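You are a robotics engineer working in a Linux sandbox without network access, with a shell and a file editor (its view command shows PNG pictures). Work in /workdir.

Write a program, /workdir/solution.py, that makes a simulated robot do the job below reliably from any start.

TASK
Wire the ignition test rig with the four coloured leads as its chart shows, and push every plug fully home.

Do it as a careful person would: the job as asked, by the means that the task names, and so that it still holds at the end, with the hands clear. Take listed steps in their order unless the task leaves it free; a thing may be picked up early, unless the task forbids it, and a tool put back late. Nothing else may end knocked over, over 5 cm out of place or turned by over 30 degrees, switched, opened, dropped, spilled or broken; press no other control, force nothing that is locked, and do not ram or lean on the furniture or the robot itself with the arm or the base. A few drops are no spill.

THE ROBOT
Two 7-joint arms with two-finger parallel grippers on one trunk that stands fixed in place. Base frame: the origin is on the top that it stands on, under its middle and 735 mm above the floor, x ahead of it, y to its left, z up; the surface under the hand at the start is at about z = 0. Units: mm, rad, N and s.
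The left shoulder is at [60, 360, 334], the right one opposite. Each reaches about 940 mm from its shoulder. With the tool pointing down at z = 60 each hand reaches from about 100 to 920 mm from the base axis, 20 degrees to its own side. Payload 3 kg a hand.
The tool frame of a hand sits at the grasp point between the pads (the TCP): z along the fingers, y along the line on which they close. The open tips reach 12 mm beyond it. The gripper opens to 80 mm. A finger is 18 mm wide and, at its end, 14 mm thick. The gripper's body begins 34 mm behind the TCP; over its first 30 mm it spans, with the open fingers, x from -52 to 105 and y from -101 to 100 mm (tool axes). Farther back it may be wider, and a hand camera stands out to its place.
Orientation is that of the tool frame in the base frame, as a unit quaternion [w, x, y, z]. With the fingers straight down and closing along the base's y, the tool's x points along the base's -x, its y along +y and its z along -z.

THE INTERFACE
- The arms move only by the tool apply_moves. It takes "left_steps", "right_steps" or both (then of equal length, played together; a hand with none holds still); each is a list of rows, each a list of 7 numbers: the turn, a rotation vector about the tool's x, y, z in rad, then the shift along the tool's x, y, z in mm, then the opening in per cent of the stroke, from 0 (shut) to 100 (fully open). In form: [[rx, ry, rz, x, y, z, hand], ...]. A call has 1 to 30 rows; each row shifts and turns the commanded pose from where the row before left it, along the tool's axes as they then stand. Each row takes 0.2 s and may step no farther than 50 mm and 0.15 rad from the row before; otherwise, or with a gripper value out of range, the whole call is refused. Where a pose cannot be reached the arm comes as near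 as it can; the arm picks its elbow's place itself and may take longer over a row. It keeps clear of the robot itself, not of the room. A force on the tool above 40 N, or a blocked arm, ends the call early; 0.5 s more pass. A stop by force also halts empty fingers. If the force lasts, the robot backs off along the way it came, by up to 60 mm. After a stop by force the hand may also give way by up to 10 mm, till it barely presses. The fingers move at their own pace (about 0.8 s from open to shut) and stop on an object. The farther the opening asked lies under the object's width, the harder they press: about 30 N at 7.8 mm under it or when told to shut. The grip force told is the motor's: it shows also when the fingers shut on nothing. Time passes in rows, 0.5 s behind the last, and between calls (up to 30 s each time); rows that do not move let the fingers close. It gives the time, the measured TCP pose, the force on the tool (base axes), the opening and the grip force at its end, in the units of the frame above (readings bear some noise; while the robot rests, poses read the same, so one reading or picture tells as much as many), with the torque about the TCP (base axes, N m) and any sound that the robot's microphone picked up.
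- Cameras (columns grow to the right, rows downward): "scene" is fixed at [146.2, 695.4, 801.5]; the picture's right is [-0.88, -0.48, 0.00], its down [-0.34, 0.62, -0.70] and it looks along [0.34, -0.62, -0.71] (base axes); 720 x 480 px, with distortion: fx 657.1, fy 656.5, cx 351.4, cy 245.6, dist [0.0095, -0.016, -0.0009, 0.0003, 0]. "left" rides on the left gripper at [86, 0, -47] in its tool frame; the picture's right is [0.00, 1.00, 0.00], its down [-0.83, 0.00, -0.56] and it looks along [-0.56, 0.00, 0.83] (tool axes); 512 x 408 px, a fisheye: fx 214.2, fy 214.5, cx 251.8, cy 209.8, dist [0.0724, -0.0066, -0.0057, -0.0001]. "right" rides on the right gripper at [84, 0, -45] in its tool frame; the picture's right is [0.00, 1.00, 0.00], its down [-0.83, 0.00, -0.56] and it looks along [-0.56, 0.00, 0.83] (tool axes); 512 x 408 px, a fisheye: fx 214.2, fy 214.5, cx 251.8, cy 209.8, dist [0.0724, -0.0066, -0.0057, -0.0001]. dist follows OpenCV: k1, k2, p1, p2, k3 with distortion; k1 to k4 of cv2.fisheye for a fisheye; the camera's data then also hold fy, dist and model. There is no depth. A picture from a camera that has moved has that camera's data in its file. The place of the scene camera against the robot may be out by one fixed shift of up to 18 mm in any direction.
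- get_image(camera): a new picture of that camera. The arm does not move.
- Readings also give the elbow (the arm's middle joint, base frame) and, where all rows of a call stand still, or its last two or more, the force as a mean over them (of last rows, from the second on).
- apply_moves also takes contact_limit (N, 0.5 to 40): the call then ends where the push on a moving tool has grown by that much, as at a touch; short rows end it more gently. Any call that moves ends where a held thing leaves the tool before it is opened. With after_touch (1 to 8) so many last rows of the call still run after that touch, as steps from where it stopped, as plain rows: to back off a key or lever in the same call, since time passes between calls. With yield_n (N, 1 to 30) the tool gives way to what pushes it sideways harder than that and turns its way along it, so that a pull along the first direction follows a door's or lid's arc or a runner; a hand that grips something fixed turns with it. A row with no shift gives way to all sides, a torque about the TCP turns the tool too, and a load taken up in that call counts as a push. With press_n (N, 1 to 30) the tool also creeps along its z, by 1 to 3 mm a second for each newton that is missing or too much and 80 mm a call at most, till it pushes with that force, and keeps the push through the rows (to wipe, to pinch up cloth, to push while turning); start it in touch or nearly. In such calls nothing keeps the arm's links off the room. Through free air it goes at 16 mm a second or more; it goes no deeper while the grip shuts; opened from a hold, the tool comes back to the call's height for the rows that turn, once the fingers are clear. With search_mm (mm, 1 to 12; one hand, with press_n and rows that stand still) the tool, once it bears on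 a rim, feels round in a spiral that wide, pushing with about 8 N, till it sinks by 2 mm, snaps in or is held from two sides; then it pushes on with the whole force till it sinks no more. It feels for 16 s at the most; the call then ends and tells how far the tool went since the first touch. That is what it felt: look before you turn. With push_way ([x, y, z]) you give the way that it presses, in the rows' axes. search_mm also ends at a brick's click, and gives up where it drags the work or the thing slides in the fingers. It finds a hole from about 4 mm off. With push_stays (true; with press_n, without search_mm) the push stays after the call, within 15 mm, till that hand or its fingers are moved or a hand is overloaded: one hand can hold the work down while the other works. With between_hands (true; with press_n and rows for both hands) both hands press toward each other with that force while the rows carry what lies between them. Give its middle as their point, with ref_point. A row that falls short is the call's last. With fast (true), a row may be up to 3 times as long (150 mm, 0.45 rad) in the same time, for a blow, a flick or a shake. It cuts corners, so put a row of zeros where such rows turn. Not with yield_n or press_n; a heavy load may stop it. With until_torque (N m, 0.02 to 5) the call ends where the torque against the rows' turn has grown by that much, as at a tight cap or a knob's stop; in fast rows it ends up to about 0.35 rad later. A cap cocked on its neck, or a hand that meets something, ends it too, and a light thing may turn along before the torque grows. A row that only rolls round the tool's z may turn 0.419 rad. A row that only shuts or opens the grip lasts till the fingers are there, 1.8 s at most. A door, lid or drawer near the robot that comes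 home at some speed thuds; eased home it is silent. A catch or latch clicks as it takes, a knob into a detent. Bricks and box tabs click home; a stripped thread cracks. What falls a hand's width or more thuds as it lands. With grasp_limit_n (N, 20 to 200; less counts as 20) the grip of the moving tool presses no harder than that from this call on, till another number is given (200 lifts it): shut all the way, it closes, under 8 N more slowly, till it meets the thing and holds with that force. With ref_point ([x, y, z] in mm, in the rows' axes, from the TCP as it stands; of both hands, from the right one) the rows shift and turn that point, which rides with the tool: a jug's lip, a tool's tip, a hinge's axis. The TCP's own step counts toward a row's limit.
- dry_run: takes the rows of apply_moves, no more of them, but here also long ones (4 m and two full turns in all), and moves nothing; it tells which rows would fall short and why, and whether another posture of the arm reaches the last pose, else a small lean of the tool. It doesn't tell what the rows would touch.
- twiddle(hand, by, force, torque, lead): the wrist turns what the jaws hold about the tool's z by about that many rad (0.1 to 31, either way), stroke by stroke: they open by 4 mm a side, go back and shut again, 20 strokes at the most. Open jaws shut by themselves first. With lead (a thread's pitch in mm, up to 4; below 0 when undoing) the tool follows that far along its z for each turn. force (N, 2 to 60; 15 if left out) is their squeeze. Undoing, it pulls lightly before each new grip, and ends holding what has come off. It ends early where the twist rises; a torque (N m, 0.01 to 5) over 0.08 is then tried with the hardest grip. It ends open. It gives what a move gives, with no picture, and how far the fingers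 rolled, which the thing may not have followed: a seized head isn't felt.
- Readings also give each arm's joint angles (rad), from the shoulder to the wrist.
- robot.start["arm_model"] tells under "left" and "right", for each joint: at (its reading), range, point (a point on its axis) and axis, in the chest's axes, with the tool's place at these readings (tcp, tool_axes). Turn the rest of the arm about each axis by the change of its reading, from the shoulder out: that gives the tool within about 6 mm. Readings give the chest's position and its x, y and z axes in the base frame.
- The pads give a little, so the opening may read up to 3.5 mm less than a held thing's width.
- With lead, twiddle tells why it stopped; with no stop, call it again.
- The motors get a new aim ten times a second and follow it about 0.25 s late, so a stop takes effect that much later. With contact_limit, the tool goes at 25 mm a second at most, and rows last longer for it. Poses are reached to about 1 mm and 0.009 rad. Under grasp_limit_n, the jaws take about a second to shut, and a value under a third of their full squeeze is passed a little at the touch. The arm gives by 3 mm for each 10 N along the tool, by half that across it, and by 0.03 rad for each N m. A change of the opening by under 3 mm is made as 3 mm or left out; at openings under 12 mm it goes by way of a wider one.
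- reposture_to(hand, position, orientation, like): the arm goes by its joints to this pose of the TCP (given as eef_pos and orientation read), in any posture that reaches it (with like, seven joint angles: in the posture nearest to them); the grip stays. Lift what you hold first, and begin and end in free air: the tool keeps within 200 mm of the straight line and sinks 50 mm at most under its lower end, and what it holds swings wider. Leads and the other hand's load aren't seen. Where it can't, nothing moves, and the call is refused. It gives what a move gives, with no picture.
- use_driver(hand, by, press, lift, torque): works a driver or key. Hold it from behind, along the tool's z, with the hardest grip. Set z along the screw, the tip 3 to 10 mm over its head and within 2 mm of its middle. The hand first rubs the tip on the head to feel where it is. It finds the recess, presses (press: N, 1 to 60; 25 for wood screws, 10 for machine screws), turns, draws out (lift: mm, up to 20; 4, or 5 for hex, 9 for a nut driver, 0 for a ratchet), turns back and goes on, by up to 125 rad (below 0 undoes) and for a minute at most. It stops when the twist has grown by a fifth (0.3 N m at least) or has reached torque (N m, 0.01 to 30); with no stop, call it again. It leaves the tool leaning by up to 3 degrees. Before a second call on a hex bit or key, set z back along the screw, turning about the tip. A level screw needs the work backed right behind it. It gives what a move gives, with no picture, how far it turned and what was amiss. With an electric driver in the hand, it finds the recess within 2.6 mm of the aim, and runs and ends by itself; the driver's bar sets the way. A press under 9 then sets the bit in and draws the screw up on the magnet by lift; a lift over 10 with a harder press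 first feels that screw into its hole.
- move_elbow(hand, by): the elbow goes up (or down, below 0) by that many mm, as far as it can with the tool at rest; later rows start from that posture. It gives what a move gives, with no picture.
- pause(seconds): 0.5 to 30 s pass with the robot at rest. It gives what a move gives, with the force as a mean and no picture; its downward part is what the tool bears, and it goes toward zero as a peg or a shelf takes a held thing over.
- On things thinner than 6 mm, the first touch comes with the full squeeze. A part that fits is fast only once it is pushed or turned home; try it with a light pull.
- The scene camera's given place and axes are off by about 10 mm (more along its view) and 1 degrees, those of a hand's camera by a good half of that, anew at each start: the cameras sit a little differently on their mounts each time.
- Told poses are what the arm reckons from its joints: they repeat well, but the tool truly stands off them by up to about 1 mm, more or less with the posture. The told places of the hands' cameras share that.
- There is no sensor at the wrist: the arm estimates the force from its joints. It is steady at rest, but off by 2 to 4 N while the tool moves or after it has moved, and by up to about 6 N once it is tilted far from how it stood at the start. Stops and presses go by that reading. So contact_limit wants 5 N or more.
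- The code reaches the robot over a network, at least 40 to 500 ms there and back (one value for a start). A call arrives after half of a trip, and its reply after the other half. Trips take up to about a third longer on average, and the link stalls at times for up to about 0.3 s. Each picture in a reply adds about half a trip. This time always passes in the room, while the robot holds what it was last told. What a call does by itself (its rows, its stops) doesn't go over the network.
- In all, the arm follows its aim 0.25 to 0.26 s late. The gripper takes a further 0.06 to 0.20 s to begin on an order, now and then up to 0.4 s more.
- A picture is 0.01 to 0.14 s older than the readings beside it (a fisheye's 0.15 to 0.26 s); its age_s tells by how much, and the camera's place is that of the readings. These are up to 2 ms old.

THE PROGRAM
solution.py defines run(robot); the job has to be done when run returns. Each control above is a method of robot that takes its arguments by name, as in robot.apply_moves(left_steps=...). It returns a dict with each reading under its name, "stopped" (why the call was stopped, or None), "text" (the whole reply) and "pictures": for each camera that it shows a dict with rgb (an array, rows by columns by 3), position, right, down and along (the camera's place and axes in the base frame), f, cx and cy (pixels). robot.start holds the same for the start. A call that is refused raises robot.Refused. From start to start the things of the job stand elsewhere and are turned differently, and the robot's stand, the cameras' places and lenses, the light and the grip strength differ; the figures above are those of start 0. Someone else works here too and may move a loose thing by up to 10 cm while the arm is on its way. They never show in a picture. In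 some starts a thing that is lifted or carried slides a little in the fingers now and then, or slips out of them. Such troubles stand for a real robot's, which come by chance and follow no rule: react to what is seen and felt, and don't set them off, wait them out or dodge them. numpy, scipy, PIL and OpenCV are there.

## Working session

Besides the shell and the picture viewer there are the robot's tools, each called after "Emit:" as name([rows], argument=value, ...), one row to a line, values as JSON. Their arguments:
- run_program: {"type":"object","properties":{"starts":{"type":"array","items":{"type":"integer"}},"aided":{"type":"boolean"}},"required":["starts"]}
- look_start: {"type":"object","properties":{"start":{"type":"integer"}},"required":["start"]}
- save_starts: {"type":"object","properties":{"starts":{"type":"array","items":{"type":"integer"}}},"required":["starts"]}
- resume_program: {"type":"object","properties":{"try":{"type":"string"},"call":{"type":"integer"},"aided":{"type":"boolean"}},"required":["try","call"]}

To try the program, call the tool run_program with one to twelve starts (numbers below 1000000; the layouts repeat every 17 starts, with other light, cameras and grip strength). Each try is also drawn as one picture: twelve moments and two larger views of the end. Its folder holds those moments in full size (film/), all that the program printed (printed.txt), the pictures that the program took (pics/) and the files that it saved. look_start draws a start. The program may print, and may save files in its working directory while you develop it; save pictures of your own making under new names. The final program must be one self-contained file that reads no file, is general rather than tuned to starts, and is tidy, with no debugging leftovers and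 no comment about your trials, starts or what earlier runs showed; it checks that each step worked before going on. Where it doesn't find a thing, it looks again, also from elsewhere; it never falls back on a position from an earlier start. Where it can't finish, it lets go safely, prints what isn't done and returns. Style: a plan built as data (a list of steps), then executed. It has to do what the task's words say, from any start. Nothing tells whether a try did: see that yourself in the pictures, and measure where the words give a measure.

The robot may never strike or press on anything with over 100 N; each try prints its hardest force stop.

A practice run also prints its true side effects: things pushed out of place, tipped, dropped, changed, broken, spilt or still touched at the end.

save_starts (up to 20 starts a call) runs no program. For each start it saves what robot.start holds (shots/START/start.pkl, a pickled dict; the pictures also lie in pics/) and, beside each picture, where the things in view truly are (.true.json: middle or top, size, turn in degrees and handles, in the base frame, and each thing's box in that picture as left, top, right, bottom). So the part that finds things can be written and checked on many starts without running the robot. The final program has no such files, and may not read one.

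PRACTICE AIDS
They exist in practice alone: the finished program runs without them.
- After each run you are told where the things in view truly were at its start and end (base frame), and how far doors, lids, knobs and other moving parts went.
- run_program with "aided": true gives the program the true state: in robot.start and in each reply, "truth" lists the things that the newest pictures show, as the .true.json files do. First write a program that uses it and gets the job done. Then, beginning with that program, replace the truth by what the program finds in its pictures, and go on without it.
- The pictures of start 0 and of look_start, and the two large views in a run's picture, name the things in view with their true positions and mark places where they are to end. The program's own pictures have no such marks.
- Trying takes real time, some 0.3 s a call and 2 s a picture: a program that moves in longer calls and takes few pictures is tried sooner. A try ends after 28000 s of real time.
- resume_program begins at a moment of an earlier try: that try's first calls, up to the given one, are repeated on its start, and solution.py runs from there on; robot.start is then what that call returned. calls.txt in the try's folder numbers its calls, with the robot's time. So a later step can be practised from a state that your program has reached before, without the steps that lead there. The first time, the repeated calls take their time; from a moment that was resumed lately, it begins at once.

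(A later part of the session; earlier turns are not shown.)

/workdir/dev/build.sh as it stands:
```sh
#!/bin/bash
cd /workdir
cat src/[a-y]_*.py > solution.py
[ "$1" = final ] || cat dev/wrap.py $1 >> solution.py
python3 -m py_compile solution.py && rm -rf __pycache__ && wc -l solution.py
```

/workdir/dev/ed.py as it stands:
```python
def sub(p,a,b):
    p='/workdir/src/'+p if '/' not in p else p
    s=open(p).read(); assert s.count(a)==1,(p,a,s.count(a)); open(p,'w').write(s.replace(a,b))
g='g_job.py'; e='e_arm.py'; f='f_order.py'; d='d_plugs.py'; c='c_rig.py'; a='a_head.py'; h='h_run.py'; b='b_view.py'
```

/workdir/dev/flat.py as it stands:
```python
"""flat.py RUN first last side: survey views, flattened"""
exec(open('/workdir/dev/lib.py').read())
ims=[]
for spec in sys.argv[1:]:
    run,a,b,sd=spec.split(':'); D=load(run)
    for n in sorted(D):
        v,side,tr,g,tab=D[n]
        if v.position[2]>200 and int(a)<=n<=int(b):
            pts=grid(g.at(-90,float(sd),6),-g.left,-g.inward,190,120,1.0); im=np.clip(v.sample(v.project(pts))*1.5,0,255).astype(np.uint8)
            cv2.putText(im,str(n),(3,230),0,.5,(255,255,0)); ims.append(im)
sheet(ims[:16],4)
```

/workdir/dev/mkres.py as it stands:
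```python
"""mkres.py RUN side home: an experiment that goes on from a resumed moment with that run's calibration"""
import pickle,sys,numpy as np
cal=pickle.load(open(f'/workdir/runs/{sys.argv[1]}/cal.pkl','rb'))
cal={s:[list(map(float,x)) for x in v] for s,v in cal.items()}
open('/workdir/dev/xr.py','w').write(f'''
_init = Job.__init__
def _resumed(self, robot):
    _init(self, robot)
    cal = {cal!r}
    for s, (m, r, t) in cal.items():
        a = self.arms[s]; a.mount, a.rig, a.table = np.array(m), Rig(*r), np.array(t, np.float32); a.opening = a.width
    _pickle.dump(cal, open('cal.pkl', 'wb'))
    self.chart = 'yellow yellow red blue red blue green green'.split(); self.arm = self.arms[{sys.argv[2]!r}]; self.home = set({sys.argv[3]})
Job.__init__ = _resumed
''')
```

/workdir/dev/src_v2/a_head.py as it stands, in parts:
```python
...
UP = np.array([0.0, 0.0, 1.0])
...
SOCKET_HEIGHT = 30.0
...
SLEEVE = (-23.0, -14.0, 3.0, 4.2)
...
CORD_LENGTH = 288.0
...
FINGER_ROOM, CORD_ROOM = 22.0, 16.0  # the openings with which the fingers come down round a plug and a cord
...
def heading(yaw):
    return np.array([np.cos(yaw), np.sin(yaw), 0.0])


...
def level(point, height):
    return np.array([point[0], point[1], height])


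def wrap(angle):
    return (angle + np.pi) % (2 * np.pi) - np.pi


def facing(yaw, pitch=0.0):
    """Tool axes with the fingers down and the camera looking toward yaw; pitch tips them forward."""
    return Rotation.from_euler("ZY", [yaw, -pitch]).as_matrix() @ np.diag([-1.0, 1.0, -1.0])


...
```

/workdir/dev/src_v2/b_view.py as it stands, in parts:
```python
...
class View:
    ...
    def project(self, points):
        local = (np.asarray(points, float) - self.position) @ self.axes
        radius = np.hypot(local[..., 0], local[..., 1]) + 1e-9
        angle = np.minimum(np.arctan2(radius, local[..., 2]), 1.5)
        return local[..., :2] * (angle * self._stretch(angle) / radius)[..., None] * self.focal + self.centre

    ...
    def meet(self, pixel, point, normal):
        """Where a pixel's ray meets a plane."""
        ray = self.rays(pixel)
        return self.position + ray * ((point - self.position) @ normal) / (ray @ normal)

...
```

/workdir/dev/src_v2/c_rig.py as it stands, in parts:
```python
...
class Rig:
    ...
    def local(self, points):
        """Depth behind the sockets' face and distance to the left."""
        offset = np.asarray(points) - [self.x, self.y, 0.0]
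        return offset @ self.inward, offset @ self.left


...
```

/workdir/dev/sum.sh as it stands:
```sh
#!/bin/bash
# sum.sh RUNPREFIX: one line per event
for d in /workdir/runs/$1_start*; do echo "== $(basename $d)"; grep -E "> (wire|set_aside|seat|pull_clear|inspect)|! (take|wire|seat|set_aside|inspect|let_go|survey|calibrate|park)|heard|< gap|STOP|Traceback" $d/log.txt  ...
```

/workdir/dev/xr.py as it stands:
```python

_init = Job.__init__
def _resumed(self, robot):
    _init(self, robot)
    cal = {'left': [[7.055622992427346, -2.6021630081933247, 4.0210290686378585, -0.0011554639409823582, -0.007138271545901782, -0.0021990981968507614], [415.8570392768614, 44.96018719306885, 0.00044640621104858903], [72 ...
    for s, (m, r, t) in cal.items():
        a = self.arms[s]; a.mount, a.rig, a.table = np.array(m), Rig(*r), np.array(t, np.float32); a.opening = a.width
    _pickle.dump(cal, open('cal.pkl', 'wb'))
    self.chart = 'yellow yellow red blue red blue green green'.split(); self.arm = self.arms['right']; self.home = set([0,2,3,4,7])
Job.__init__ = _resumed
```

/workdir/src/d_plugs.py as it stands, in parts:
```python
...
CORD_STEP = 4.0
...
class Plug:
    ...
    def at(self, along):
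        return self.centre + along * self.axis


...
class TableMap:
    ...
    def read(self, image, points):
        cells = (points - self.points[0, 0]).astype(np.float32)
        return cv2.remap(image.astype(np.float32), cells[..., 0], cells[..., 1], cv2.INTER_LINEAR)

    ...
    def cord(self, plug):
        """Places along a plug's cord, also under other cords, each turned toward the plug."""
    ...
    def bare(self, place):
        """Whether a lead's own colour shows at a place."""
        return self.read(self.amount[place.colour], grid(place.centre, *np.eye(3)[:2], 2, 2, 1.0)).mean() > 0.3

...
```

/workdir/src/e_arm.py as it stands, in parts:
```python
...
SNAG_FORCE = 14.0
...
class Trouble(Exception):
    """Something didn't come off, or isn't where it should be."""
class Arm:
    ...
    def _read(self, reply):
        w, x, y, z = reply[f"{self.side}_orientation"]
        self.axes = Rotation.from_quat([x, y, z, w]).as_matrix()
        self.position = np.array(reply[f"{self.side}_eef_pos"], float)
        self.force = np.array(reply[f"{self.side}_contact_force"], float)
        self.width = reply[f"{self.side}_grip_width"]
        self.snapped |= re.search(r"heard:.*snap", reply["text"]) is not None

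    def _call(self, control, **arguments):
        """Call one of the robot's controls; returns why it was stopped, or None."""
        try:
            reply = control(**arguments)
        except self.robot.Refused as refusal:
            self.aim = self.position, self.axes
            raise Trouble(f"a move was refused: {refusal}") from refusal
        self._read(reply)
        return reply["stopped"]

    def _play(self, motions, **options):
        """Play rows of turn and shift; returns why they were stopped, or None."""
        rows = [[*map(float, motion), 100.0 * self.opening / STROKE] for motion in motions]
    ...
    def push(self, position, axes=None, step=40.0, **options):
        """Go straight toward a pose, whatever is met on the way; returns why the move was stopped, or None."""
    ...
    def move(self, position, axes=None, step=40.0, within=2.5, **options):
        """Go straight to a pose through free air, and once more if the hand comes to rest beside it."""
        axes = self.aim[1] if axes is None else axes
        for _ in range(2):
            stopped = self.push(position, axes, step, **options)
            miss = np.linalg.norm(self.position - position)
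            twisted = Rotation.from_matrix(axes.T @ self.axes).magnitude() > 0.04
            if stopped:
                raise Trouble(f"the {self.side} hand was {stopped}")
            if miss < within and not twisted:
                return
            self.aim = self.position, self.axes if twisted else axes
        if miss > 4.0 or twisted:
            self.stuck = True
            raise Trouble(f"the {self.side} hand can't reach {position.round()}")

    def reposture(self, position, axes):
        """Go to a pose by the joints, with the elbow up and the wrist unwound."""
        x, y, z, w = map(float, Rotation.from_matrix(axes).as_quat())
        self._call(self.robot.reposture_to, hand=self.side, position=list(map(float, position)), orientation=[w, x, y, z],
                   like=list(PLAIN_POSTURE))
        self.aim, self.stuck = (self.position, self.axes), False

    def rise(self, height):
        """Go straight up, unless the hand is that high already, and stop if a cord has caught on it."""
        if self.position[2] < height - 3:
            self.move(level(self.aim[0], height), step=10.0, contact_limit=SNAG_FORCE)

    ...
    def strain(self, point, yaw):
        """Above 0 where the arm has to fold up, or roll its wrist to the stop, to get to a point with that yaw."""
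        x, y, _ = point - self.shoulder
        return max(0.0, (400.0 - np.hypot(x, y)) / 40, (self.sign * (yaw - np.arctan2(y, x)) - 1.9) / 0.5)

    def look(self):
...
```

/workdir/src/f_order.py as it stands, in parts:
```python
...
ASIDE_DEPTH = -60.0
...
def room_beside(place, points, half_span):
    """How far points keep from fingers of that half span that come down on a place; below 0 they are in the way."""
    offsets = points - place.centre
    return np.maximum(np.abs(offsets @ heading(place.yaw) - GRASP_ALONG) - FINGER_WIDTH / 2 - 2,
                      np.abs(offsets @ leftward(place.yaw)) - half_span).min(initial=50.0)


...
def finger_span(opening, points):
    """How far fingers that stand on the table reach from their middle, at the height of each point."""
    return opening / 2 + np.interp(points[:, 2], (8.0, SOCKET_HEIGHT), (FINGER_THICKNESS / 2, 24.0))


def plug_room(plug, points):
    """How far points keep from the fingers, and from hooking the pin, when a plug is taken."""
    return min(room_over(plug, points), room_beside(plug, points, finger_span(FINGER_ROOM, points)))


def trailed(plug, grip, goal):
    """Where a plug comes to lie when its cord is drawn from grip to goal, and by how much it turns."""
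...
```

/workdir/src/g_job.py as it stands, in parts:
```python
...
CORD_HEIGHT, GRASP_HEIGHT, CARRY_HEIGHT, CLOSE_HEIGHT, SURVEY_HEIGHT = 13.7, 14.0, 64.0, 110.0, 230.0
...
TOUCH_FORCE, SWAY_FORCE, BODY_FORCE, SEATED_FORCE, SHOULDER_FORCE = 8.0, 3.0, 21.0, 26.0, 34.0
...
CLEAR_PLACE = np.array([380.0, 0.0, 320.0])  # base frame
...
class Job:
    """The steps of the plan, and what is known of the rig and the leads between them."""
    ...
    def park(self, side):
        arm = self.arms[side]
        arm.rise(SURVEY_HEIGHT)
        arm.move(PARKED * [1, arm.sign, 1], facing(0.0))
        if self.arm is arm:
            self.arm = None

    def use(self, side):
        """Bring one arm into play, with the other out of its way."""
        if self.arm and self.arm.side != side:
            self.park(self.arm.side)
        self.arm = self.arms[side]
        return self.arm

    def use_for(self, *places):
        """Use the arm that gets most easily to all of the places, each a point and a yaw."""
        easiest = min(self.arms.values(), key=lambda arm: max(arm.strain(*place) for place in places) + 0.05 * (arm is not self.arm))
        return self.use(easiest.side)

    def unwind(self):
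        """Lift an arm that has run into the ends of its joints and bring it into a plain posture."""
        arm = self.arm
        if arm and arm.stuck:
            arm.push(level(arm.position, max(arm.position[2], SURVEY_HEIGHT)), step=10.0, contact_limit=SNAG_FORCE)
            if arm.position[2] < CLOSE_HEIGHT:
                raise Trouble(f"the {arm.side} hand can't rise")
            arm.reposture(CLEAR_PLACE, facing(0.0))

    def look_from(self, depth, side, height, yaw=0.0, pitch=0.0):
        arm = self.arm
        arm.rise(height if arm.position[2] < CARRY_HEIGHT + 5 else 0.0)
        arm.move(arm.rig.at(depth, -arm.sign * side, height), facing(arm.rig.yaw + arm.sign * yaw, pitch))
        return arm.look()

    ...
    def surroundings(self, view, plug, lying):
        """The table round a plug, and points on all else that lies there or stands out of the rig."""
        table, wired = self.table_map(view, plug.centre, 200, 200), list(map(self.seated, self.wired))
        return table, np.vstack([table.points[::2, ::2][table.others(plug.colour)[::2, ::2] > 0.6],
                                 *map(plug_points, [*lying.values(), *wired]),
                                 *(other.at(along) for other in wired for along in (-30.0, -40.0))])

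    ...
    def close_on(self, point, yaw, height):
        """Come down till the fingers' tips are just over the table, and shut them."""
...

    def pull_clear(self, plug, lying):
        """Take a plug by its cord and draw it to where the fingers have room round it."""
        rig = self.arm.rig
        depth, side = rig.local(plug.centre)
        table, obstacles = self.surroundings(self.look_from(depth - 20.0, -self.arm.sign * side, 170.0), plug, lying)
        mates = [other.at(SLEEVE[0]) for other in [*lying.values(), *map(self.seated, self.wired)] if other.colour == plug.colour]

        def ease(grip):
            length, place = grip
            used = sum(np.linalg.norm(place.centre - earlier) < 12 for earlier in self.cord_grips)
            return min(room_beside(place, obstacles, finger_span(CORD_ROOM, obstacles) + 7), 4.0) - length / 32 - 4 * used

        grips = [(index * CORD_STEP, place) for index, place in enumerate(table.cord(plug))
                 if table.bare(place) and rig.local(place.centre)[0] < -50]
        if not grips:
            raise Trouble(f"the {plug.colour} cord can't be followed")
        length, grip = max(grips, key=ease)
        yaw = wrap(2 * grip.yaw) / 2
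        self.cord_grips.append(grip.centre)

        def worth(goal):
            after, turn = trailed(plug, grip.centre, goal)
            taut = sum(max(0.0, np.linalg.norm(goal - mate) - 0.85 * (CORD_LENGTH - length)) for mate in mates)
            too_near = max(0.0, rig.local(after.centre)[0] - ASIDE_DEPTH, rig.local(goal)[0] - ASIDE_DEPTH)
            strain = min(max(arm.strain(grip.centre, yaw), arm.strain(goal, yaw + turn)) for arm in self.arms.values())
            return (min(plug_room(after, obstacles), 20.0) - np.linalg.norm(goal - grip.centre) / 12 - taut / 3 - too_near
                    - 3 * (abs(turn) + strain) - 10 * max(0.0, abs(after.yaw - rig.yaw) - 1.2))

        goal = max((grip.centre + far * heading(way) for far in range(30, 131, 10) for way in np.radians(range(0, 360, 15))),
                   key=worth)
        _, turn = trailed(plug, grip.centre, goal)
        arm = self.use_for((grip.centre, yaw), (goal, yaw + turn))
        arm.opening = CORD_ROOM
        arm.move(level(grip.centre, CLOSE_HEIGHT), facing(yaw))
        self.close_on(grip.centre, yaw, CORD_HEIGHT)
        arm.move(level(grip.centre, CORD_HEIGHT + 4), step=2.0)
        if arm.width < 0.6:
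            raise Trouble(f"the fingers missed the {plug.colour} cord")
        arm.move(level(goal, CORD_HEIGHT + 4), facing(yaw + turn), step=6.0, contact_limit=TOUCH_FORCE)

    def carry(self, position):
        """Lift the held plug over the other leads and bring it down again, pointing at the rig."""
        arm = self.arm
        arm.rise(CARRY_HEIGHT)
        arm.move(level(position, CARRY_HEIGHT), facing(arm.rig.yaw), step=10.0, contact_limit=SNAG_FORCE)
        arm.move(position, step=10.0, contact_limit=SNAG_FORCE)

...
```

Emit:
resume_program(try="016_start8", call=349, aided=true)

```text
start 8: the program ran to its end; ended at 2128 s after 1023 calls; force stops 0; side effects: green patch is still touched; picture: runs/017_start8/film.png
truly, at the start (base frame, mm): yellow patch lead middle [263.0, 305.0, 3.0]; yellow plug middle [361.0, 278.0, 6.0], turned -126.0 degrees; yellow plug middle [319.0, 220.0, 6.0], turned -126.0 degrees; red patch lead middle [276.0, 105.0, 3.0]; red plug middle [371.0, 143.0, 6.0], turned -89.0 degrees; red plug middle [371.0, 71.0, 6.0], turned -89.0 degrees; blue patch lead middle [239.0, -70.0, 3.0]; blue plug middle [312.0, 1.0, 6.0], turned -66.0 degrees; blue plug middle [340.0, -66.0, 6.0], turned -66.0 degrees; green patch lead middle [258.0, -133.0, 4.0]; green plug middle [359.0, -130.0, 6.0], turned -108.0 degrees; green plug middle [336.0, -198.0, 6.0], turned -109.0 degrees
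truly, at the end (base frame, mm): yellow patch lead middle [311.0, 228.0, 15.0]; yellow plug middle [404.0, 275.0, 30.0], turned -90.0 degrees; yellow plug middle [404.0, 182.0, 30.0], turned -90.0 degrees; red patch lead middle [313.0, 71.0, 14.0]; red plug middle [404.0, 140.0, 30.0], turned -90.0 degrees; red plug middle [404.0, 2.0, 30.0], turned -90.0 degrees; blue patch lead middle [315.0, 24.0, 13.0]; blue plug middle [404.0, 98.0, 30.0], turned -90.0 degrees; blue plug middle [404.0, -40.0, 30.0], turned -89.0 degrees; green patch lead middle [290.0, -139.0, 13.0]; green plug middle [335.0, -21.0, 8.0], turned -32.0 degrees; green plug middle [404.0, -185.0, 30.0], turned -90.0 degrees
each [ 250. -190.  110.]
unwind: the left hand can't rise
survey: the left hand can't reach [ 251. -175.  230.]
let_go: the left hand can't reach [ 251. -175.   64.]
shake_off: the left hand can't reach [ 250. -190.  110.]
unwind: the left hand can't rise
survey: the left hand can't reach [ 251. -175.  230.]
let_go: the left hand can't reach [ 251. -175.   64.]
shake_off: the left hand can't reach [ 250. -190.  110.]
unwind: the left hand can't rise
survey: the left hand can't reach [ 251. -175.  230.]
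let_go: the left hand can't reach [ 251. -175.   64.]
shake_off: the left hand can't reach [ 250. -190.  110.]
unwind: the left hand can't rise
survey: the left hand can't reach [ 251. -175.  230.]
let_go: the left hand can't reach [ 251. -175.   64.]
shake_off: the left hand can't reach [ 250. -190.  110.]
unwind: the left hand can't rise
survey: the left hand can't reach [ 251. -175.  230.]
let_go: the left hand can't reach [ 251. -175.   64.]
shake_off: the left hand can't reach [ 250. -190.  110.]
unwind: the left hand can't rise
survey: the left hand can't reach [ 251. -175.  230.]
let_go: the left hand can't reach [ 251. -175.   64.]
shake_off: the left hand can't reach [ 250. -190.  110.]
unwind: the left hand can't rise
survey: the left hand can't reach [ 251. -175.  230.]
let_go: the left hand can't reach [ 251. -175.   64.]
shake_off: the left hand can't reach [ 250. -190.  110.]
unwind: the left hand can't rise
survey: the left hand can't reach [ 251. -175.  230.]
let_go: the left hand can't reach [ 251. -175.   64.]
shake_off: the left hand can't reach [ 250. -190.  110.]
unwind: the left hand can't rise
survey: the left hand can't reach [ 251. -175.  230.]
let_go: the left hand can't reach [ 251. -175.   64.]
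shake_off: the left hand can't reach [ 250. -190.  110.]
unwind: the left hand can't rise
survey: the left hand can't reach [ 251. -175.  230.]
let_go: the left hand can't reach [ 251. -175.   64.]
shake_off: the left hand can't reach [ 250. -190.  110.]
unwind: the left hand can't rise
survey: the left hand can't reach [ 251. -175.  230.]
let_go: the left hand can't reach [ 251. -175.   64.]
shake_off: the left hand can't reach [ 250. -190.  110.]
unwind: the left hand can't rise
survey: the left hand can't reach [ 251. -175.  230.]
let_go: the left hand can't reach [ 251. -175.   64.]
shake_off: the left hand can't reach [ 250. -190.  110.]
unwind: the left hand can't rise
park: the left hand can't reach [ 251. -175.  230.]
not done: OUT
```

```bash
cd /workdir; uniq runs/017_start8/printed.txt | head -24; dev/sum.sh 017 | cut -c1-1800; n=$(grep -n "left hand can't reach" runs/017_start8/log.txt | head -1 | cut -d: -f1); sed -n "$((n-26)),$((n+14))p" runs/017_start8/log.txt | grep -vE "fit|picture|make_plan|surroundings" | cut -c1-230; grep -A3 "> unwind" runs/017_start8/log.txt | head -8 | cut -c1-200
```

```text
survey: the right hand can't reach [ 219. -158.  230.]
set_aside: the green plug had to be pulled clear
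survey: the left hand can't reach [ 207. -197.  230.]
unwind: the left hand can't rise
wire: the leads don't lie as planned
wire: the fingers missed the green cord
wire: the left hand was stopped in row 2 (left hand): the force on the tool changed by as much as was asked; the commanded pose now lies on the row's line, as far along as the tool got
wire: the fingers missed the green cord
wire: the left hand was stopped in row 2 (left hand): the force on the tool changed by as much as was asked; the commanded pose now lies on the row's line, as far along as the tool got
wire: the left hand can't reach [ 241. -215.   18.]
let_go: the left hand can't reach [ 252. -172.   64.]
shake_off: the left hand can't reach [ 251. -187.  110.]
unwind: the left hand can't rise
survey: the left hand can't reach [ 252. -172.  230.]
let_go: the left hand can't reach [ 252. -172.   64.]
shake_off: the left hand can't reach [ 251. -187.  110.]
unwind: the left hand can't rise
survey: the left hand can't reach [ 252. -172.  230.]
let_go: the left hand can't reach [ 252. -172.   64.]
shake_off: the left hand can't reach [ 251. -187.  110.]
unwind: the left hand can't rise
survey: the left hand can't reach [ 251. -172.  230.]
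let_go: the left hand can't reach [ 251. -172.   64.]
shake_off: the left hand can't reach [ 251. -187.  110.]
== 017_start8
2 ! survey the right hand can't reach [ 219. -158.  230.]; 6 > set_aside 6 <g [ 355.  -110.3    6. ] 0.0 0.0>; 9 > pull_clear <g [365.8 -64.5   6. ] 8.8 0.0> {1:<y [354.3 188.8   6. ] -11.0 0.0>, 5:<b ; 18 ! take the green plug had to be pulled clear; 18 ! set_aside the green plug had to be pulled clear; 22 ! survey the left hand can't reach [ 207. -197.  230.]; 26 > wire 5; 63 snap; 68 > wire 6; 73 ! take the leads don't lie as planned; 73 ! wire the leads don't lie as planned; 75 > wire 1; 98 snap; 113 > wire 6; 122 > pull_clear <g [393.9  -7.    6. ] 36.8 -0.0> {}; 132 ! take the fingers missed the green cord; 132 ! wire the fingers missed the green cord; 139 > wire 6; 145 STOP stopped in row 2 (left hand): the force on the tool changed by as much as was ask; 145 ! take the left hand was stopped in row 2 (left hand): the force on the tool changed b; 145 ! wire the left hand was stopped in row 2 (left hand): the force on the tool changed b; 152 > wire 6; 154 > pull_clear <g [391.8  -9.6   6. ] 37.7 0.0> {}; 161 ! take the fingers missed the green cord; 161 ! wire the fingers missed the green cord; 168 > wire 6; 170 > pull_clear <g [393.7  -7.9   6. ] 38.0 0.0> {}; 178 ! take the fingers missed the green cord; 178 ! wire the fingers missed the green cord; 185 > wire 6; 191 STOP stopped in row 2 (left hand): the force on the tool changed by as much as was ask; 191 ! take the left hand was stopped in row 2 (left hand): the force on the tool changed b; 191 ! wire the left hand was stopped in row 2 (left hand): the force on the tool changed b; 198 > wire 6; 200 > pull_clear <g [392.5  -9.3   6. ] 37.9 0.0> {}; 209 ! take the left hand can't reach [ 241.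 -215.   18.]; 209 ! wire the left hand can't reach [ 241. -215.   18.]; 212 ! let_go the left hand can't reach [ 252. -17
[9 746s] > pull_clear <g [365.8 -64.5   6. ] 8.8 0.0> {1:<y [354.3 188.8   6. ] -11.0 0.0>, 5:<b [341.3 -57.3   6. ] 32.0 0.0>}
[10 748s]      apply l (345.60, -65.70, 170.20) F (0.50, 0.40, -0.80) w 21.10 j [ 0.5  0.2  0.5  2.3 -0.1  0.6  1.1] e 267 
[12 751s]      apply l (271.90, -85.70, 110.50) F (0.50, 2.20, 1.40) w 16.10 j [ 0.7  0.3  0.4  2.4 -0.2  0.5  1.9] e 234 
[12 751s] > close_on [272.   -84.57   5.99] 0.62 13.70
[13 756s]      apply l (270.90, -85.60, 23.30) F (1.70, 1.40, 0.60) w 16.10 j [ 1.   0.5  0.1  2.4 -0.2  0.3  1.9] e 174 
[14 758s]      apply l (271.10, -86.10, 14.50) F (0.00, 0.40, 1.20) w 16.10 j [ 1.1  0.5  0.   2.4 -0.   0.3  1.8] e 157 
[15 760s]      apply l (271.10, -86.00, 13.60) F (-0.20, 1.00, 0.90) w 16.10 j [ 1.1  0.5  0.   2.4 -0.   0.3  1.8] e 157 
[16 761s]      apply l (271.10, -86.00, 13.60) F (-0.10, 1.00, 0.90) w 2.40 j [ 1.1  0.5  0.   2.4 -0.   0.3  1.8] e 157 
[17 763s]      apply l (271.30, -86.20, 18.20) F (-0.80, 2.00, 0.30) w 2.40 j [ 1.1  0.5  0.   2.4 -0.   0.3  1.8] e 161 
[18 769s]      apply l (205.90, -198.50, 18.60) F (1.80, 1.30, 0.80) w 2.40 j [ 1.9  0.7 -0.5  2.   0.7  0.6  2. ] e 94 
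[18 769s] ! take the green plug had to be pulled clear
[18 769s] ! set_aside the green plug had to be pulled clear
[18 769s] > let_go
[19 771s]      apply l (205.90, -198.50, 18.60) F (1.70, 1.10, 0.80) w 23.50 j [ 1.9  0.7 -0.5  2.   0.7  0.6  2. ] e 94 
[20 774s]      apply l (206.00, -198.30, 65.20) F (1.70, 1.80, 1.30) w 23.50 j [ 2.   0.7 -0.7  2.1  0.8  0.7  2. ] e 112 
[20 774s] > unwind
[20 774s] > survey
[21 776s]      apply l (206.60, -197.90, 86.10) F (1.60, -1.00, -1.10) w 23.50 j [ 2.1  0.7 -0.8  2.1  0.7  0.7  2. ] e 121 
[21 776s]      TEXT left hand out of reach, approached as far as the arm can: row 3 (row 3: the arm would meet the other arm; short by 9.0 mm and 0.0 rad)
[22 777s]      apply l (206.70, -197.90, 86.00) F (1.60, -1.00, -1.10) w 23.50 j [ 2.1  0.7 -0.8  2.1  0.7  0.7  2. ] e 121 
[22 777s]      TEXT left hand out of reach, approached as far as the arm can: row 1 (row 1: the arm would meet the other arm; short by 10.0 mm and 0.0 rad)
[22 777s] ! survey the left hand can't reach [ 207. -197.  230.]
[22 777s] > let_go
[22 777s] > unwind
[23 778s]      apply l (206.70, -197.90, 86.00) F (1.60, -1.00, -1.00) w 23.50 j [ 2.1  0.7 -0.8  2.1  0.7  0.7  2. ] e 121 
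[23 778s]      TEXT left hand out of reach, approached as far as the arm can: row 1 (row 1: the arm would meet the other arm; short by 10.0 mm and 0.0 rad)
[23 778s] ! unwind the left hand can't rise
[23 778s] > survey
[24 781s]      apply l (385.70, 24.60, 85.50) F (0.20, 0.10, 0.00) w 23.50 j [ 1.6  0.4 -0.7  2.5  0.5  0.4  0.4] e 191 
[25 783s]      apply l (386.40, 25.00, 229.70) F (1.10, 2.20, 1.10) w 23.50 j [ 1.8 -0.2 -1.   2.5 -0.2  0.8  0.9] e 351 
[26 783s] lying {1:<y [354.1 188.1   6. ] -11.0 0.0>, 5:<b [ 280.5 -145.5    6. ] -40.0 0.0>, 6:<g [ 263.9 -108.4    6. ] 65.0 0.0>} {0, 2, 3, 4, 7} {0, 2, 3, 4, 7} {5:{'green'}}
[2 728s] > unwind
[3 729s]      apply r (219.20, -158.40, 163.30) F (-1.10, 0.00, -1.80) w 24.20 j [ 2.7  0.2 -1.9  2.6 -2.8 -0.6  2.1] e -272 
[3 729s]      TEXT right hand out of reach, approached as far as the arm can: row 1 (row 1: joint 6, 7 at its end (1 is at the shoulder); short by 8.0 mm and 0.0 rad)
[4 734s]      repos r (380.10, -0.60, 319.90) F (0.80, 1.30, -1.30) w 24.20 j [ 0.6 -0.2  0.2  2.3  0.   1.   0.8] e -333 
--
[20 774s] > unwind
[20 774s] > make_plan
[20 774s] < make_plan ((survey))
```

```bash
cd /workdir; awk -F'[][ ]' '$2>=122 && $2<=136 || $2>=200 && $2<=213' runs/017_start8/log.txt | grep -vE "fit|picture|make_plan|surroundings" | cut -c1-210; python3 dev/flat.py 017_start8:0:205:-90
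```

```text
[122 976s] > pull_clear <g [393.9  -7.    6. ] 36.8 -0.0> {}
[123 979s]      apply r (374.60, -6.90, 170.80) F (1.20, -0.10, -2.40) w 23.80 j [ 0.6  0.1  0.2  2.5 -0.   0.6  0.8] e -288 
[124 979s] > park right
[125 983s]      apply r (375.10, -6.50, 231.10) F (-2.00, 1.20, -2.30) w 23.80 j [ 0.6 -0.1  0.2  2.4  0.   0.8  0.8] e -311 
[126 987s]      apply r (543.60, -378.80, 490.90) F (-0.10, 1.70, -1.10) w 23.80 j [ 0.3 -0.2 -0.3  1.9 -0.1  1.5  0. ] e -380 
[127 988s]      apply r (540.20, -380.30, 489.40) F (0.40, 1.70, -2.00) w 23.80 j [ 0.3 -0.3 -0.3  1.9 -0.1  1.5  0. ] e -380 
[128 993s]      apply l (313.30, -53.80, 109.80) F (0.90, 1.10, 0.70) w 16.10 j [ 0.7  0.2  0.3  2.4 -0.2  0.5  1.7] e 245 
[128 993s] > close_on [313.9  -53.52   6.02] 0.54 13.70
[129 998s]      apply l (313.50, -54.20, 23.30) F (1.30, 1.90, 1.40) w 16.10 j [ 0.8  0.5  0.2  2.4 -0.3  0.3  1.8] e 197 
[130 1000s]      apply l (313.50, -54.10, 14.10) F (2.10, 1.40, 0.00) w 16.10 j [ 0.8  0.5  0.2  2.4 -0.3  0.3  1.8] e 192 
[131 1002s]      apply l (313.50, -54.10, 14.10) F (2.10, 1.30, 0.00) w 0.00 j [ 0.8  0.5  0.2  2.4 -0.3  0.3  1.8] e 192 
[132 1003s]      apply l (313.30, -53.90, 17.30) F (2.20, 2.80, -0.60) w 0.00 j [ 0.8  0.5  0.2  2.4 -0.3  0.3  1.8] e 194 
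[132 1003s] ! pull_clear the fingers missed the green cord
[132 1003s] ! take the fingers missed the green cord
[132 1003s] ! wire the fingers missed the green cord
[132 1003s] > let_go
[133 1005s]      apply l (313.30, -53.80, 17.20) F (2.20, 2.70, -0.50) w 24.00 j [ 0.8  0.5  0.2  2.4 -0.3  0.3  1.8] e 192 
[134 1008s]      apply l (313.50, -53.90, 64.10) F (1.50, 0.40, 0.80) w 24.00 j [ 0.7  0.4  0.3  2.4 -0.3  0.4  1.7] e 220 
[134 1008s] > unwind
[134 1008s] > survey
[135 1016s]      apply l (313.70, -54.00, 231.10) F (0.50, 1.30, -1.10) w 24.00 j [ 0.6 -0.   0.4  2.4  0.   0.8  1.5] e 298 
[136 1018s]      apply l (385.50, 25.40, 230.40) F (2.20, 1.20, 0.00) w 24.00 j [ 0.6 -0.1  0.2  2.5  0.   0.8  0.8] e 317 
[200 1157s] > pull_clear <g [392.5  -9.3   6. ] 37.9 0.0> {}
[201 1160s]      apply l (372.40, -9.30, 170.40) F (1.50, 1.50, -0.10) w 21.10 j [ 1.1  0.1 -0.2  2.4  0.   0.6  0.8] e 275 
[203 1163s]      apply l (271.80, -99.10, 110.20) F (1.50, 2.70, 1.30) w 16.10 j [ 1.9  0.4 -0.8  2.4  0.5  0.6  2.1] e 178 
[203 1163s] > close_on [272.16 -99.27   6.  ] 1.29 13.70
[204 1168s]      apply l (271.30, -98.60, 23.00) F (2.80, 2.40, 1.50) w 16.10 j [ 1.8  0.6 -0.6  2.3  0.8  0.4  1.9] e 117 
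[205 1170s]      apply l (272.10, -98.90, 13.90) F (0.10, 1.60, 0.30) w 16.10 j [ 1.8  0.6 -0.5  2.3  0.8  0.4  1.8] e 112 
[206 1172s]      apply l (272.10, -99.00, 13.90) F (0.20, 1.50, 0.30) w 2.90 j [ 1.8  0.6 -0.5  2.3  0.8  0.4  1.8] e 112 
[207 1173s]      apply l (272.00, -99.10, 17.30) F (-0.60, 2.60, -1.50) w 2.90 j [ 1.8  0.6 -0.5  2.3  0.8  0.4  1.9] e 113 
[208 1178s]      apply l (251.90, -171.50, 17.70) F (0.80, 1.40, 0.50) w 2.90 j [ 2.1  0.9 -0.8  2.   1.   0.7  2.1] e 85 
[208 1178s]      TEXT left hand out of reach, approached as far as the arm can: row 14 (row 14: the arm would meet the robot's body; short by 6.0 mm and 0.017 rad)
[209 1178s]      apply l (251.90, -171.50, 17.80) F (0.90, 1.40, 0.50) w 2.90 j [ 2.1  0.9 -0.8  2.   1.   0.7  2.1] e 85 
[209 1178s]      TEXT left hand out of reach, approached as far as the arm can: row 1 (row 1: the arm would meet the robot's body; short by 6.0 mm and 0.017 rad)
[209 1178s] ! pull_clear the left hand can't reach [ 241. -215.   18.]
[209 1178s] ! take the left hand can't reach [ 241. -215.   18.]
[209 1178s] ! wire the left hand can't reach [ 241. -215.   18.]
[209 1178s] > let_go
[210 1180s]      apply l (251.90, -171.50, 17.80) F (0.70, 1.20, 0.50) w 23.80 j [ 2.1  0.9 -0.8  2.   1.   0.7  2.1] e 85 
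[211 1181s]      apply l (252.10, -171.30, 32.60) F (1.30, 2.00, -0.30) w 23.80 j [ 2.1  0.9 -0.8  2.1  1.   0.7  2.1] e 90 
[211 1181s]      TEXT left hand out of reach, approached as far as the arm can: row 2 (row 2: the arm would meet the robot's body; short by 3.0 mm and 0.0 rad)
[212 1182s]      apply l (252.10, -171.40, 32.60) F (1.30, 2.10, -0.20) w 23.80 j [ 2.1  0.9 -0.8  2.1  1.   0.7  2.1] e 90 
[212 1182s]      TEXT left hand out of reach, approached as far as the arm can: row 1 (row 1: the arm would meet the robot's body; short by 8.0 mm and 0.0 rad)
[212 1182s] ! let_go the left hand can't reach [ 252. -172.   64.]
[212 1182s] > shake_off
[213 1184s]      apply l (251.80, -171.50, 18.40) F (1.70, 1.80, 0.40) w 23.80 j [ 2.1  0.9 -0.8  2.   1.   0.7  2.1] e 85 
```

View /workdir/pics/m.png

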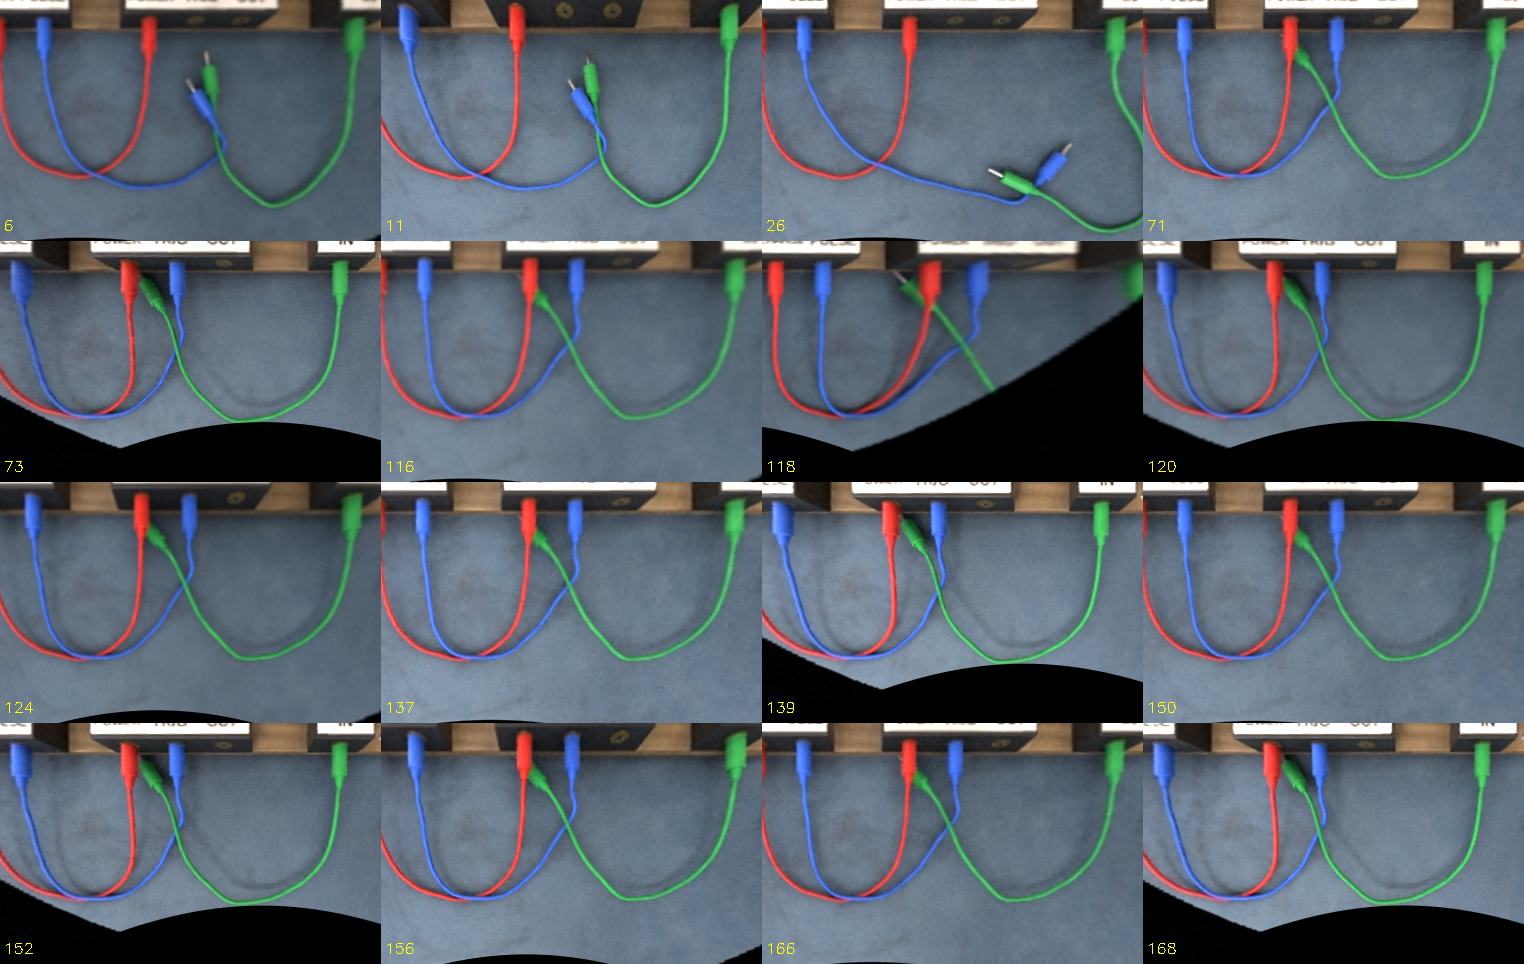

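```bash
cd /workdir; grep -l "out of reach" runs/01*/log.txt runs/009*/log.txt; cat > dev/x4.py <<'E'

def _run(robot):
    job = Job(robot); job.park('right'); job.park('left'); arm = job.use('left'); arm.move(np.array([380., 0, 230]), facing(0.0))
    first = True
    for yaw in (-2.6, -1.6, -0.8, 0.0, 0.5, 0.9):
        print('yaw', yaw)
        for x in (260, 230, 200, 170):
            line = ''
            for y in range(140, -341, -40):
                p0, a0 = arm.aim; a1 = facing(yaw); p1 = np.array([x, y, 110.])
                rows = [[*Rotation.from_matrix(a0.T @ a1).as_rotvec(), *(p1 - p0) @ a0, 20], [0, 0, 0, 0, 0, 96, 20], [0, 0, 0, 0, 0, -216, 20]]
                t = robot._r.dry_run(left_steps=[list(map(float, r)) for r in rows])['text']
                if first: print(t[:300]); first = False
                line += 'B' if "robot's body" in t else 'O' if 'other arm' in t else 'J' if 'at its end' in t else 'S' if 'itself' in t else '?' if 'short by' in t else '.'
            print(x, line)
E
dev/build.sh dev/x4.py
```

```text
runs/016_start8/log.txt
runs/017_start8/log.txt
1269 solution.py
```

Emit:
run_program(starts=[1], aided=true)

```text
start 1: the program ran to its end; ended at 44 s after 315 calls; force stops 0; side effects: none; picture: runs/018_start1/film.png
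truly, at the start (base frame, mm): yellow patch lead middle [252.0, 209.0, 3.0]; yellow plug middle [337.0, 265.0, 6.0], turned -77.0 degrees; yellow plug middle [353.0, 195.0, 6.0], turned -77.0 degrees; red patch lead middle [251.0, 89.0, 3.0]; red plug middle [347.0, 123.0, 6.0], turned -91.0 degrees; red plug middle [345.0, 51.0, 6.0], turned -91.0 degrees; blue patch lead middle [231.0, -51.0, 3.0]; blue plug middle [317.0, 2.0, 6.0], turned -79.0 degrees; blue plug middle [331.0, -68.0, 6.0], turned -79.0 degrees; green patch lead middle [255.0, -166.0, 3.0]; green plug middle [351.0, -132.0, 6.0], turned -91.0 degrees; green plug middle [350.0, -204.0, 6.0], turned -91.0 degrees
truly, at the end (base frame, mm): yellow patch lead middle [252.0, 209.0, 3.0]; yellow plug middle [337.0, 265.0, 6.0], turned -77.0 degrees; yellow plug middle [353.0, 195.0, 6.0], turned -77.0 degrees; red patch lead middle [251.0, 89.0, 3.0]; red plug middle [347.0, 123.0, 6.0], turned -91.0 degrees; red plug middle [345.0, 51.0, 6.0], turned -91.0 degrees; blue patch lead middle [231.0, -51.0, 3.0]; blue plug middle [317.0, 2.0, 6.0], turned -79.0 degrees; blue plug middle [331.0, -68.0, 6.0], turned -79.0 degrees; green patch lead middle [255.0, -166.0, 3.0]; green plug middle [351.0, -132.0, 6.0], turned -91.0 degrees; green plug middle [350.0, -204.0, 6.0], turned -91.0 degrees
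yaw -2.6
every row is in reach
260 .............
230 .............
200 ...........BO
170 J.........BOO
yaw -1.6
260 ............B
230 ...........BB
200 ..........BBO
170 J........OBOO
yaw -0.8
260 .............
230 ..........BBO
200 .........BBBO
170 J.......OBBOB
yaw 0.0
260 ...........BB
230 ...........BO
200 ..........BOO
170 J........BBOO
yaw 0.5
260 ...........BB
230 ..........BOO
200 .........BOOO
170 J........BOOO
yaw 0.9
260 ...........OO
230 ..........OOO
200 .........BOOO
170 J.......BOOOO
```

```bash
cd /workdir; python3 - <<'E'
exec(open('/workdir/dev/ed.py').read())
sub(e,'''        """Above 0 where the arm has to fold up, or roll its wrist to the stop, to get to a point with that yaw."""
        x, y, _ = point - self.shoulder
        return max(0.0, (400.0 - np.hypot(x, y)) / 40, (self.sign * (yaw - np.arctan2(y, x)) - 1.9) / 0.5)
''','''        """Above 0 where the arm has to fold up, graze the trunk or roll its wrist to the stop to get to a point with that yaw."""
        x, y, _ = point - self.shoulder
        roll = self.sign * (yaw - np.arctan2(y, x))
        return max(0.0, (400.0 - np.hypot(x, y)) / 40, (85.0 - point[0] - 0.75 * self.sign * point[1]) / 20, (roll - 1.9) / 0.3)
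''')
sub(e,'''        self._read(reply)
        return reply["stopped"]
''','''        self._read(reply)
        short = "out of reach" in reply["text"]
        self.stuck |= short
        return reply["stopped"] or ("stopped at the end of its reach" if short else None)
''')
sub(e,'''            self.stuck = True
''','')
s=open('/workdir/src/g_job.py').read()
i=s.index('    def unwind'); j=s.index('    def look_from')
s=s[:i]+'''    def unwind(self):
        """Lift an arm that has come to the end of its reach and bring it into a plain posture."""
        arm = self.arm
        if arm is None or not arm.stuck:
            return
        for _ in range(3):
            arm.push(level(arm.position, max(arm.position[2], SURVEY_HEIGHT)), step=10.0, contact_limit=SNAG_FORCE)
            if arm.position[2] > CLOSE_HEIGHT:
                return arm.reposture(CLEAR_PLACE, facing(0.0))
            arm.push(level(0.7 * arm.position + 0.3 * CLEAR_PLACE, arm.position[2]), step=6.0, contact_limit=TOUCH_FORCE)
        raise Trouble(f"the {arm.side} hand can't rise")

'''+s[j:]
i=s.index('    def pull_clear'); j=s.index('    def carry(self')
s=s[:i]+'''    def pull_clear(self, plug, lying):
        """Take a plug by its cord and draw it to where the fingers have room round it."""
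        rig = self.arm.rig
        depth, side = rig.local(plug.centre)
        view = self.look_from(depth - 20.0, -self.arm.sign * side, 170.0)
        table, obstacles = self.surroundings(view, plug, lying)
        mates = [other.at(SLEEVE[0]) for other in [*lying.values(), *map(self.seated, self.wired)] if other.colour == plug.colour]
        length, grip = self.choose_grip(plug, table, obstacles)
        yaw = min((wrap(grip.yaw), wrap(grip.yaw + np.pi)),
                  key=lambda yaw: 0.1 * abs(yaw) + min(arm.strain(grip.centre, yaw) for arm in self.arms.values()))
        arm = self.use_for((grip.centre, yaw))

        def worth(goal):
            after, turn = trailed(plug, grip.centre, goal)
            taut = sum(max(0.0, np.linalg.norm(goal - mate) - 0.85 * (CORD_LENGTH - length)) for mate in mates)
            too_near = max(0.0, rig.local(after.centre)[0] - ASIDE_DEPTH, rig.local(goal)[0] - ASIDE_DEPTH)
            awry = max(0.0, abs(after.yaw - rig.yaw) - 1.2) + max(0.0, abs(yaw + turn) - 2.7) + arm.strain(goal, yaw + turn)
            return (min(plug_room(after, obstacles), 20.0) - np.linalg.norm(goal - grip.centre) / 12 - taut / 3 - too_near
                    - 3 * abs(turn) - 15 * awry)

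        goal = max((grip.centre + far * heading(way) for far in range(30, 131, 10) for way in np.radians(range(0, 360, 15))),
                   key=worth)
        _, turn = trailed(plug, grip.centre, goal)
        self.pinch(view, grip.centre, yaw)
        arm.move(level(goal, arm.aim[0][2]), facing(yaw + turn), step=6.0, contact_limit=TOUCH_FORCE)

    def choose_grip(self, plug, table, obstacles):
        """A new place on a plug's cord with room for the fingers, near the plug, and the length of cord up to it."""
        def ease(grip):
            length, place = grip
            used = sum(np.linalg.norm(place.centre - earlier) < 12 for earlier in self.cord_grips)
            return min(room_beside(place, obstacles, finger_span(CORD_ROOM, obstacles) + 7), 4.0) - length / 32 - 4 * used

        grips = [(index * CORD_STEP, place) for index, place in enumerate(table.cord(plug))
                 if table.bare(place) and self.arm.rig.local(place.centre)[0] < -50]
        if not grips:
            raise Trouble(f"the {plug.colour} cord can't be followed")
        length, place = max(grips, key=ease)
        self.cord_grips.append(place.centre)
        return length, place

    def pinch(self, view, point, yaw):
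        """Take up a cord that a view shows at a point of the table, though it may ride higher up on another cord."""
        arm = self.arm
        arm.opening = CORD_ROOM
        arm.move(level(point, CLOSE_HEIGHT), facing(yaw))
        for place, height in ((point, CORD_HEIGHT), (view.meet(view.project(point), SOCKET_HEIGHT * UP, UP), SOCKET_HEIGHT)):
            arm.move(level(place, CARRY_HEIGHT))
            self.close_on(place, yaw, height)
            arm.move(level(place, height + 4), step=2.0)
            if arm.width > 0.6:
                return
            arm.grip(CORD_ROOM)
            arm.rise(CARRY_HEIGHT)
        raise Trouble("the fingers missed the cord")

'''+s[j:]
open('/workdir/src/g_job.py','w').write(s)
sub(g,'''                return arm.reposture(CLEAR_PLACE, facing(0.0))
''','''                arm.reposture(CLEAR_PLACE, facing(0.0))
                return
''')
E
python3 dev/mkres.py 016_start8 right "[0,1,2,3,4,5,7]"; dev/build.sh dev/xr.py; sed -n '463,467p;556,560p' runs/017_start8/calls.txt
```

```text
1286 solution.py
463 964.5 s apply_moves
464 966.3 s apply_moves
465 966.5 s get_image
466 969.7 s apply_moves
467 970.0 s get_image
556 1173.4 s apply_moves
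557 1177.5 s apply_moves
558 1178.5 s apply_moves
559 1180.0 s apply_moves
560 1181.4 s apply_moves
```

Emit:
resume_program(try="017_start8", call=465, aided=true)

```text
start 8: the program ran to its end; ended at 1191 s after 108 calls; force stops 0; side effects: none; picture: runs/019_start8/film.png
truly, at the start (base frame, mm): yellow patch lead middle [263.0, 305.0, 3.0]; yellow plug middle [361.0, 278.0, 6.0], turned -126.0 degrees; yellow plug middle [319.0, 220.0, 6.0], turned -126.0 degrees; red patch lead middle [276.0, 105.0, 3.0]; red plug middle [371.0, 143.0, 6.0], turned -89.0 degrees; red plug middle [371.0, 71.0, 6.0], turned -89.0 degrees; blue patch lead middle [239.0, -70.0, 3.0]; blue plug middle [312.0, 1.0, 6.0], turned -66.0 degrees; blue plug middle [340.0, -66.0, 6.0], turned -66.0 degrees; green patch lead middle [258.0, -133.0, 4.0]; green plug middle [359.0, -130.0, 6.0], turned -108.0 degrees; green plug middle [336.0, -198.0, 6.0], turned -109.0 degrees
truly, at the end (base frame, mm): yellow patch lead middle [311.0, 229.0, 15.0]; yellow plug middle [404.0, 275.0, 30.0], turned -90.0 degrees; yellow plug middle [404.0, 182.0, 30.0], turned -90.0 degrees; red patch lead middle [313.0, 72.0, 14.0]; red plug middle [404.0, 140.0, 30.0], turned -90.0 degrees; red plug middle [404.0, 2.0, 30.0], turned -90.0 degrees; blue patch lead middle [315.0, 33.0, 15.0]; blue plug middle [404.0, 98.0, 30.0], turned -90.0 degrees; blue plug middle [404.0, -40.0, 30.0], turned -89.0 degrees; green patch lead middle [311.0, -138.0, 20.0]; green plug middle [404.0, -82.0, 30.0], turned -89.0 degrees; green plug middle [404.0, -185.0, 30.0], turned -90.0 degrees
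wire: the fingers missed the cord
wire: the green plug had to be pulled clear
all plugs are home
```

```bash
cd /workdir; python3 dev/mkres.py 016_start8 left "[0,1,2,3,4,5,7]"; dev/build.sh dev/xr.py
```

```text
1286 solution.py
```

Emit:
resume_program(try="017_start8", call=560, aided=true)

```text
start 8: the program ran to its end; ended at 1357 s after 81 calls; force stops 0; side effects: none; picture: runs/020_start8/film.png
truly, at the start (base frame, mm): yellow patch lead middle [263.0, 305.0, 3.0]; yellow plug middle [361.0, 278.0, 6.0], turned -126.0 degrees; yellow plug middle [319.0, 220.0, 6.0], turned -126.0 degrees; red patch lead middle [276.0, 105.0, 3.0]; red plug middle [371.0, 143.0, 6.0], turned -89.0 degrees; red plug middle [371.0, 71.0, 6.0], turned -89.0 degrees; blue patch lead middle [239.0, -70.0, 3.0]; blue plug middle [312.0, 1.0, 6.0], turned -66.0 degrees; blue plug middle [340.0, -66.0, 6.0], turned -66.0 degrees; green patch lead middle [258.0, -133.0, 4.0]; green plug middle [359.0, -130.0, 6.0], turned -108.0 degrees; green plug middle [336.0, -198.0, 6.0], turned -109.0 degrees
truly, at the end (base frame, mm): yellow patch lead middle [311.0, 229.0, 15.0]; yellow plug middle [404.0, 275.0, 30.0], turned -90.0 degrees; yellow plug middle [404.0, 182.0, 30.0], turned -90.0 degrees; red patch lead middle [313.0, 72.0, 14.0]; red plug middle [404.0, 140.0, 30.0], turned -90.0 degrees; red plug middle [404.0, 2.0, 30.0], turned -90.0 degrees; blue patch lead middle [314.0, 29.0, 15.0]; blue plug middle [404.0, 98.0, 30.0], turned -90.0 degrees; blue plug middle [404.0, -40.0, 30.0], turned -89.0 degrees; green patch lead middle [311.0, -133.0, 15.0]; green plug middle [404.0, -82.0, 30.0], turned -90.0 degrees; green plug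 middle [404.0, -185.0, 30.0], turned -90.0 degrees
survey: the left hand was stopped at the end of its reach
let_go: the left hand was stopped at the end of its reach
shake_off: the left hand was stopped at the end of its reach
wire: the green plug had to be pulled clear
all plugs are home
```

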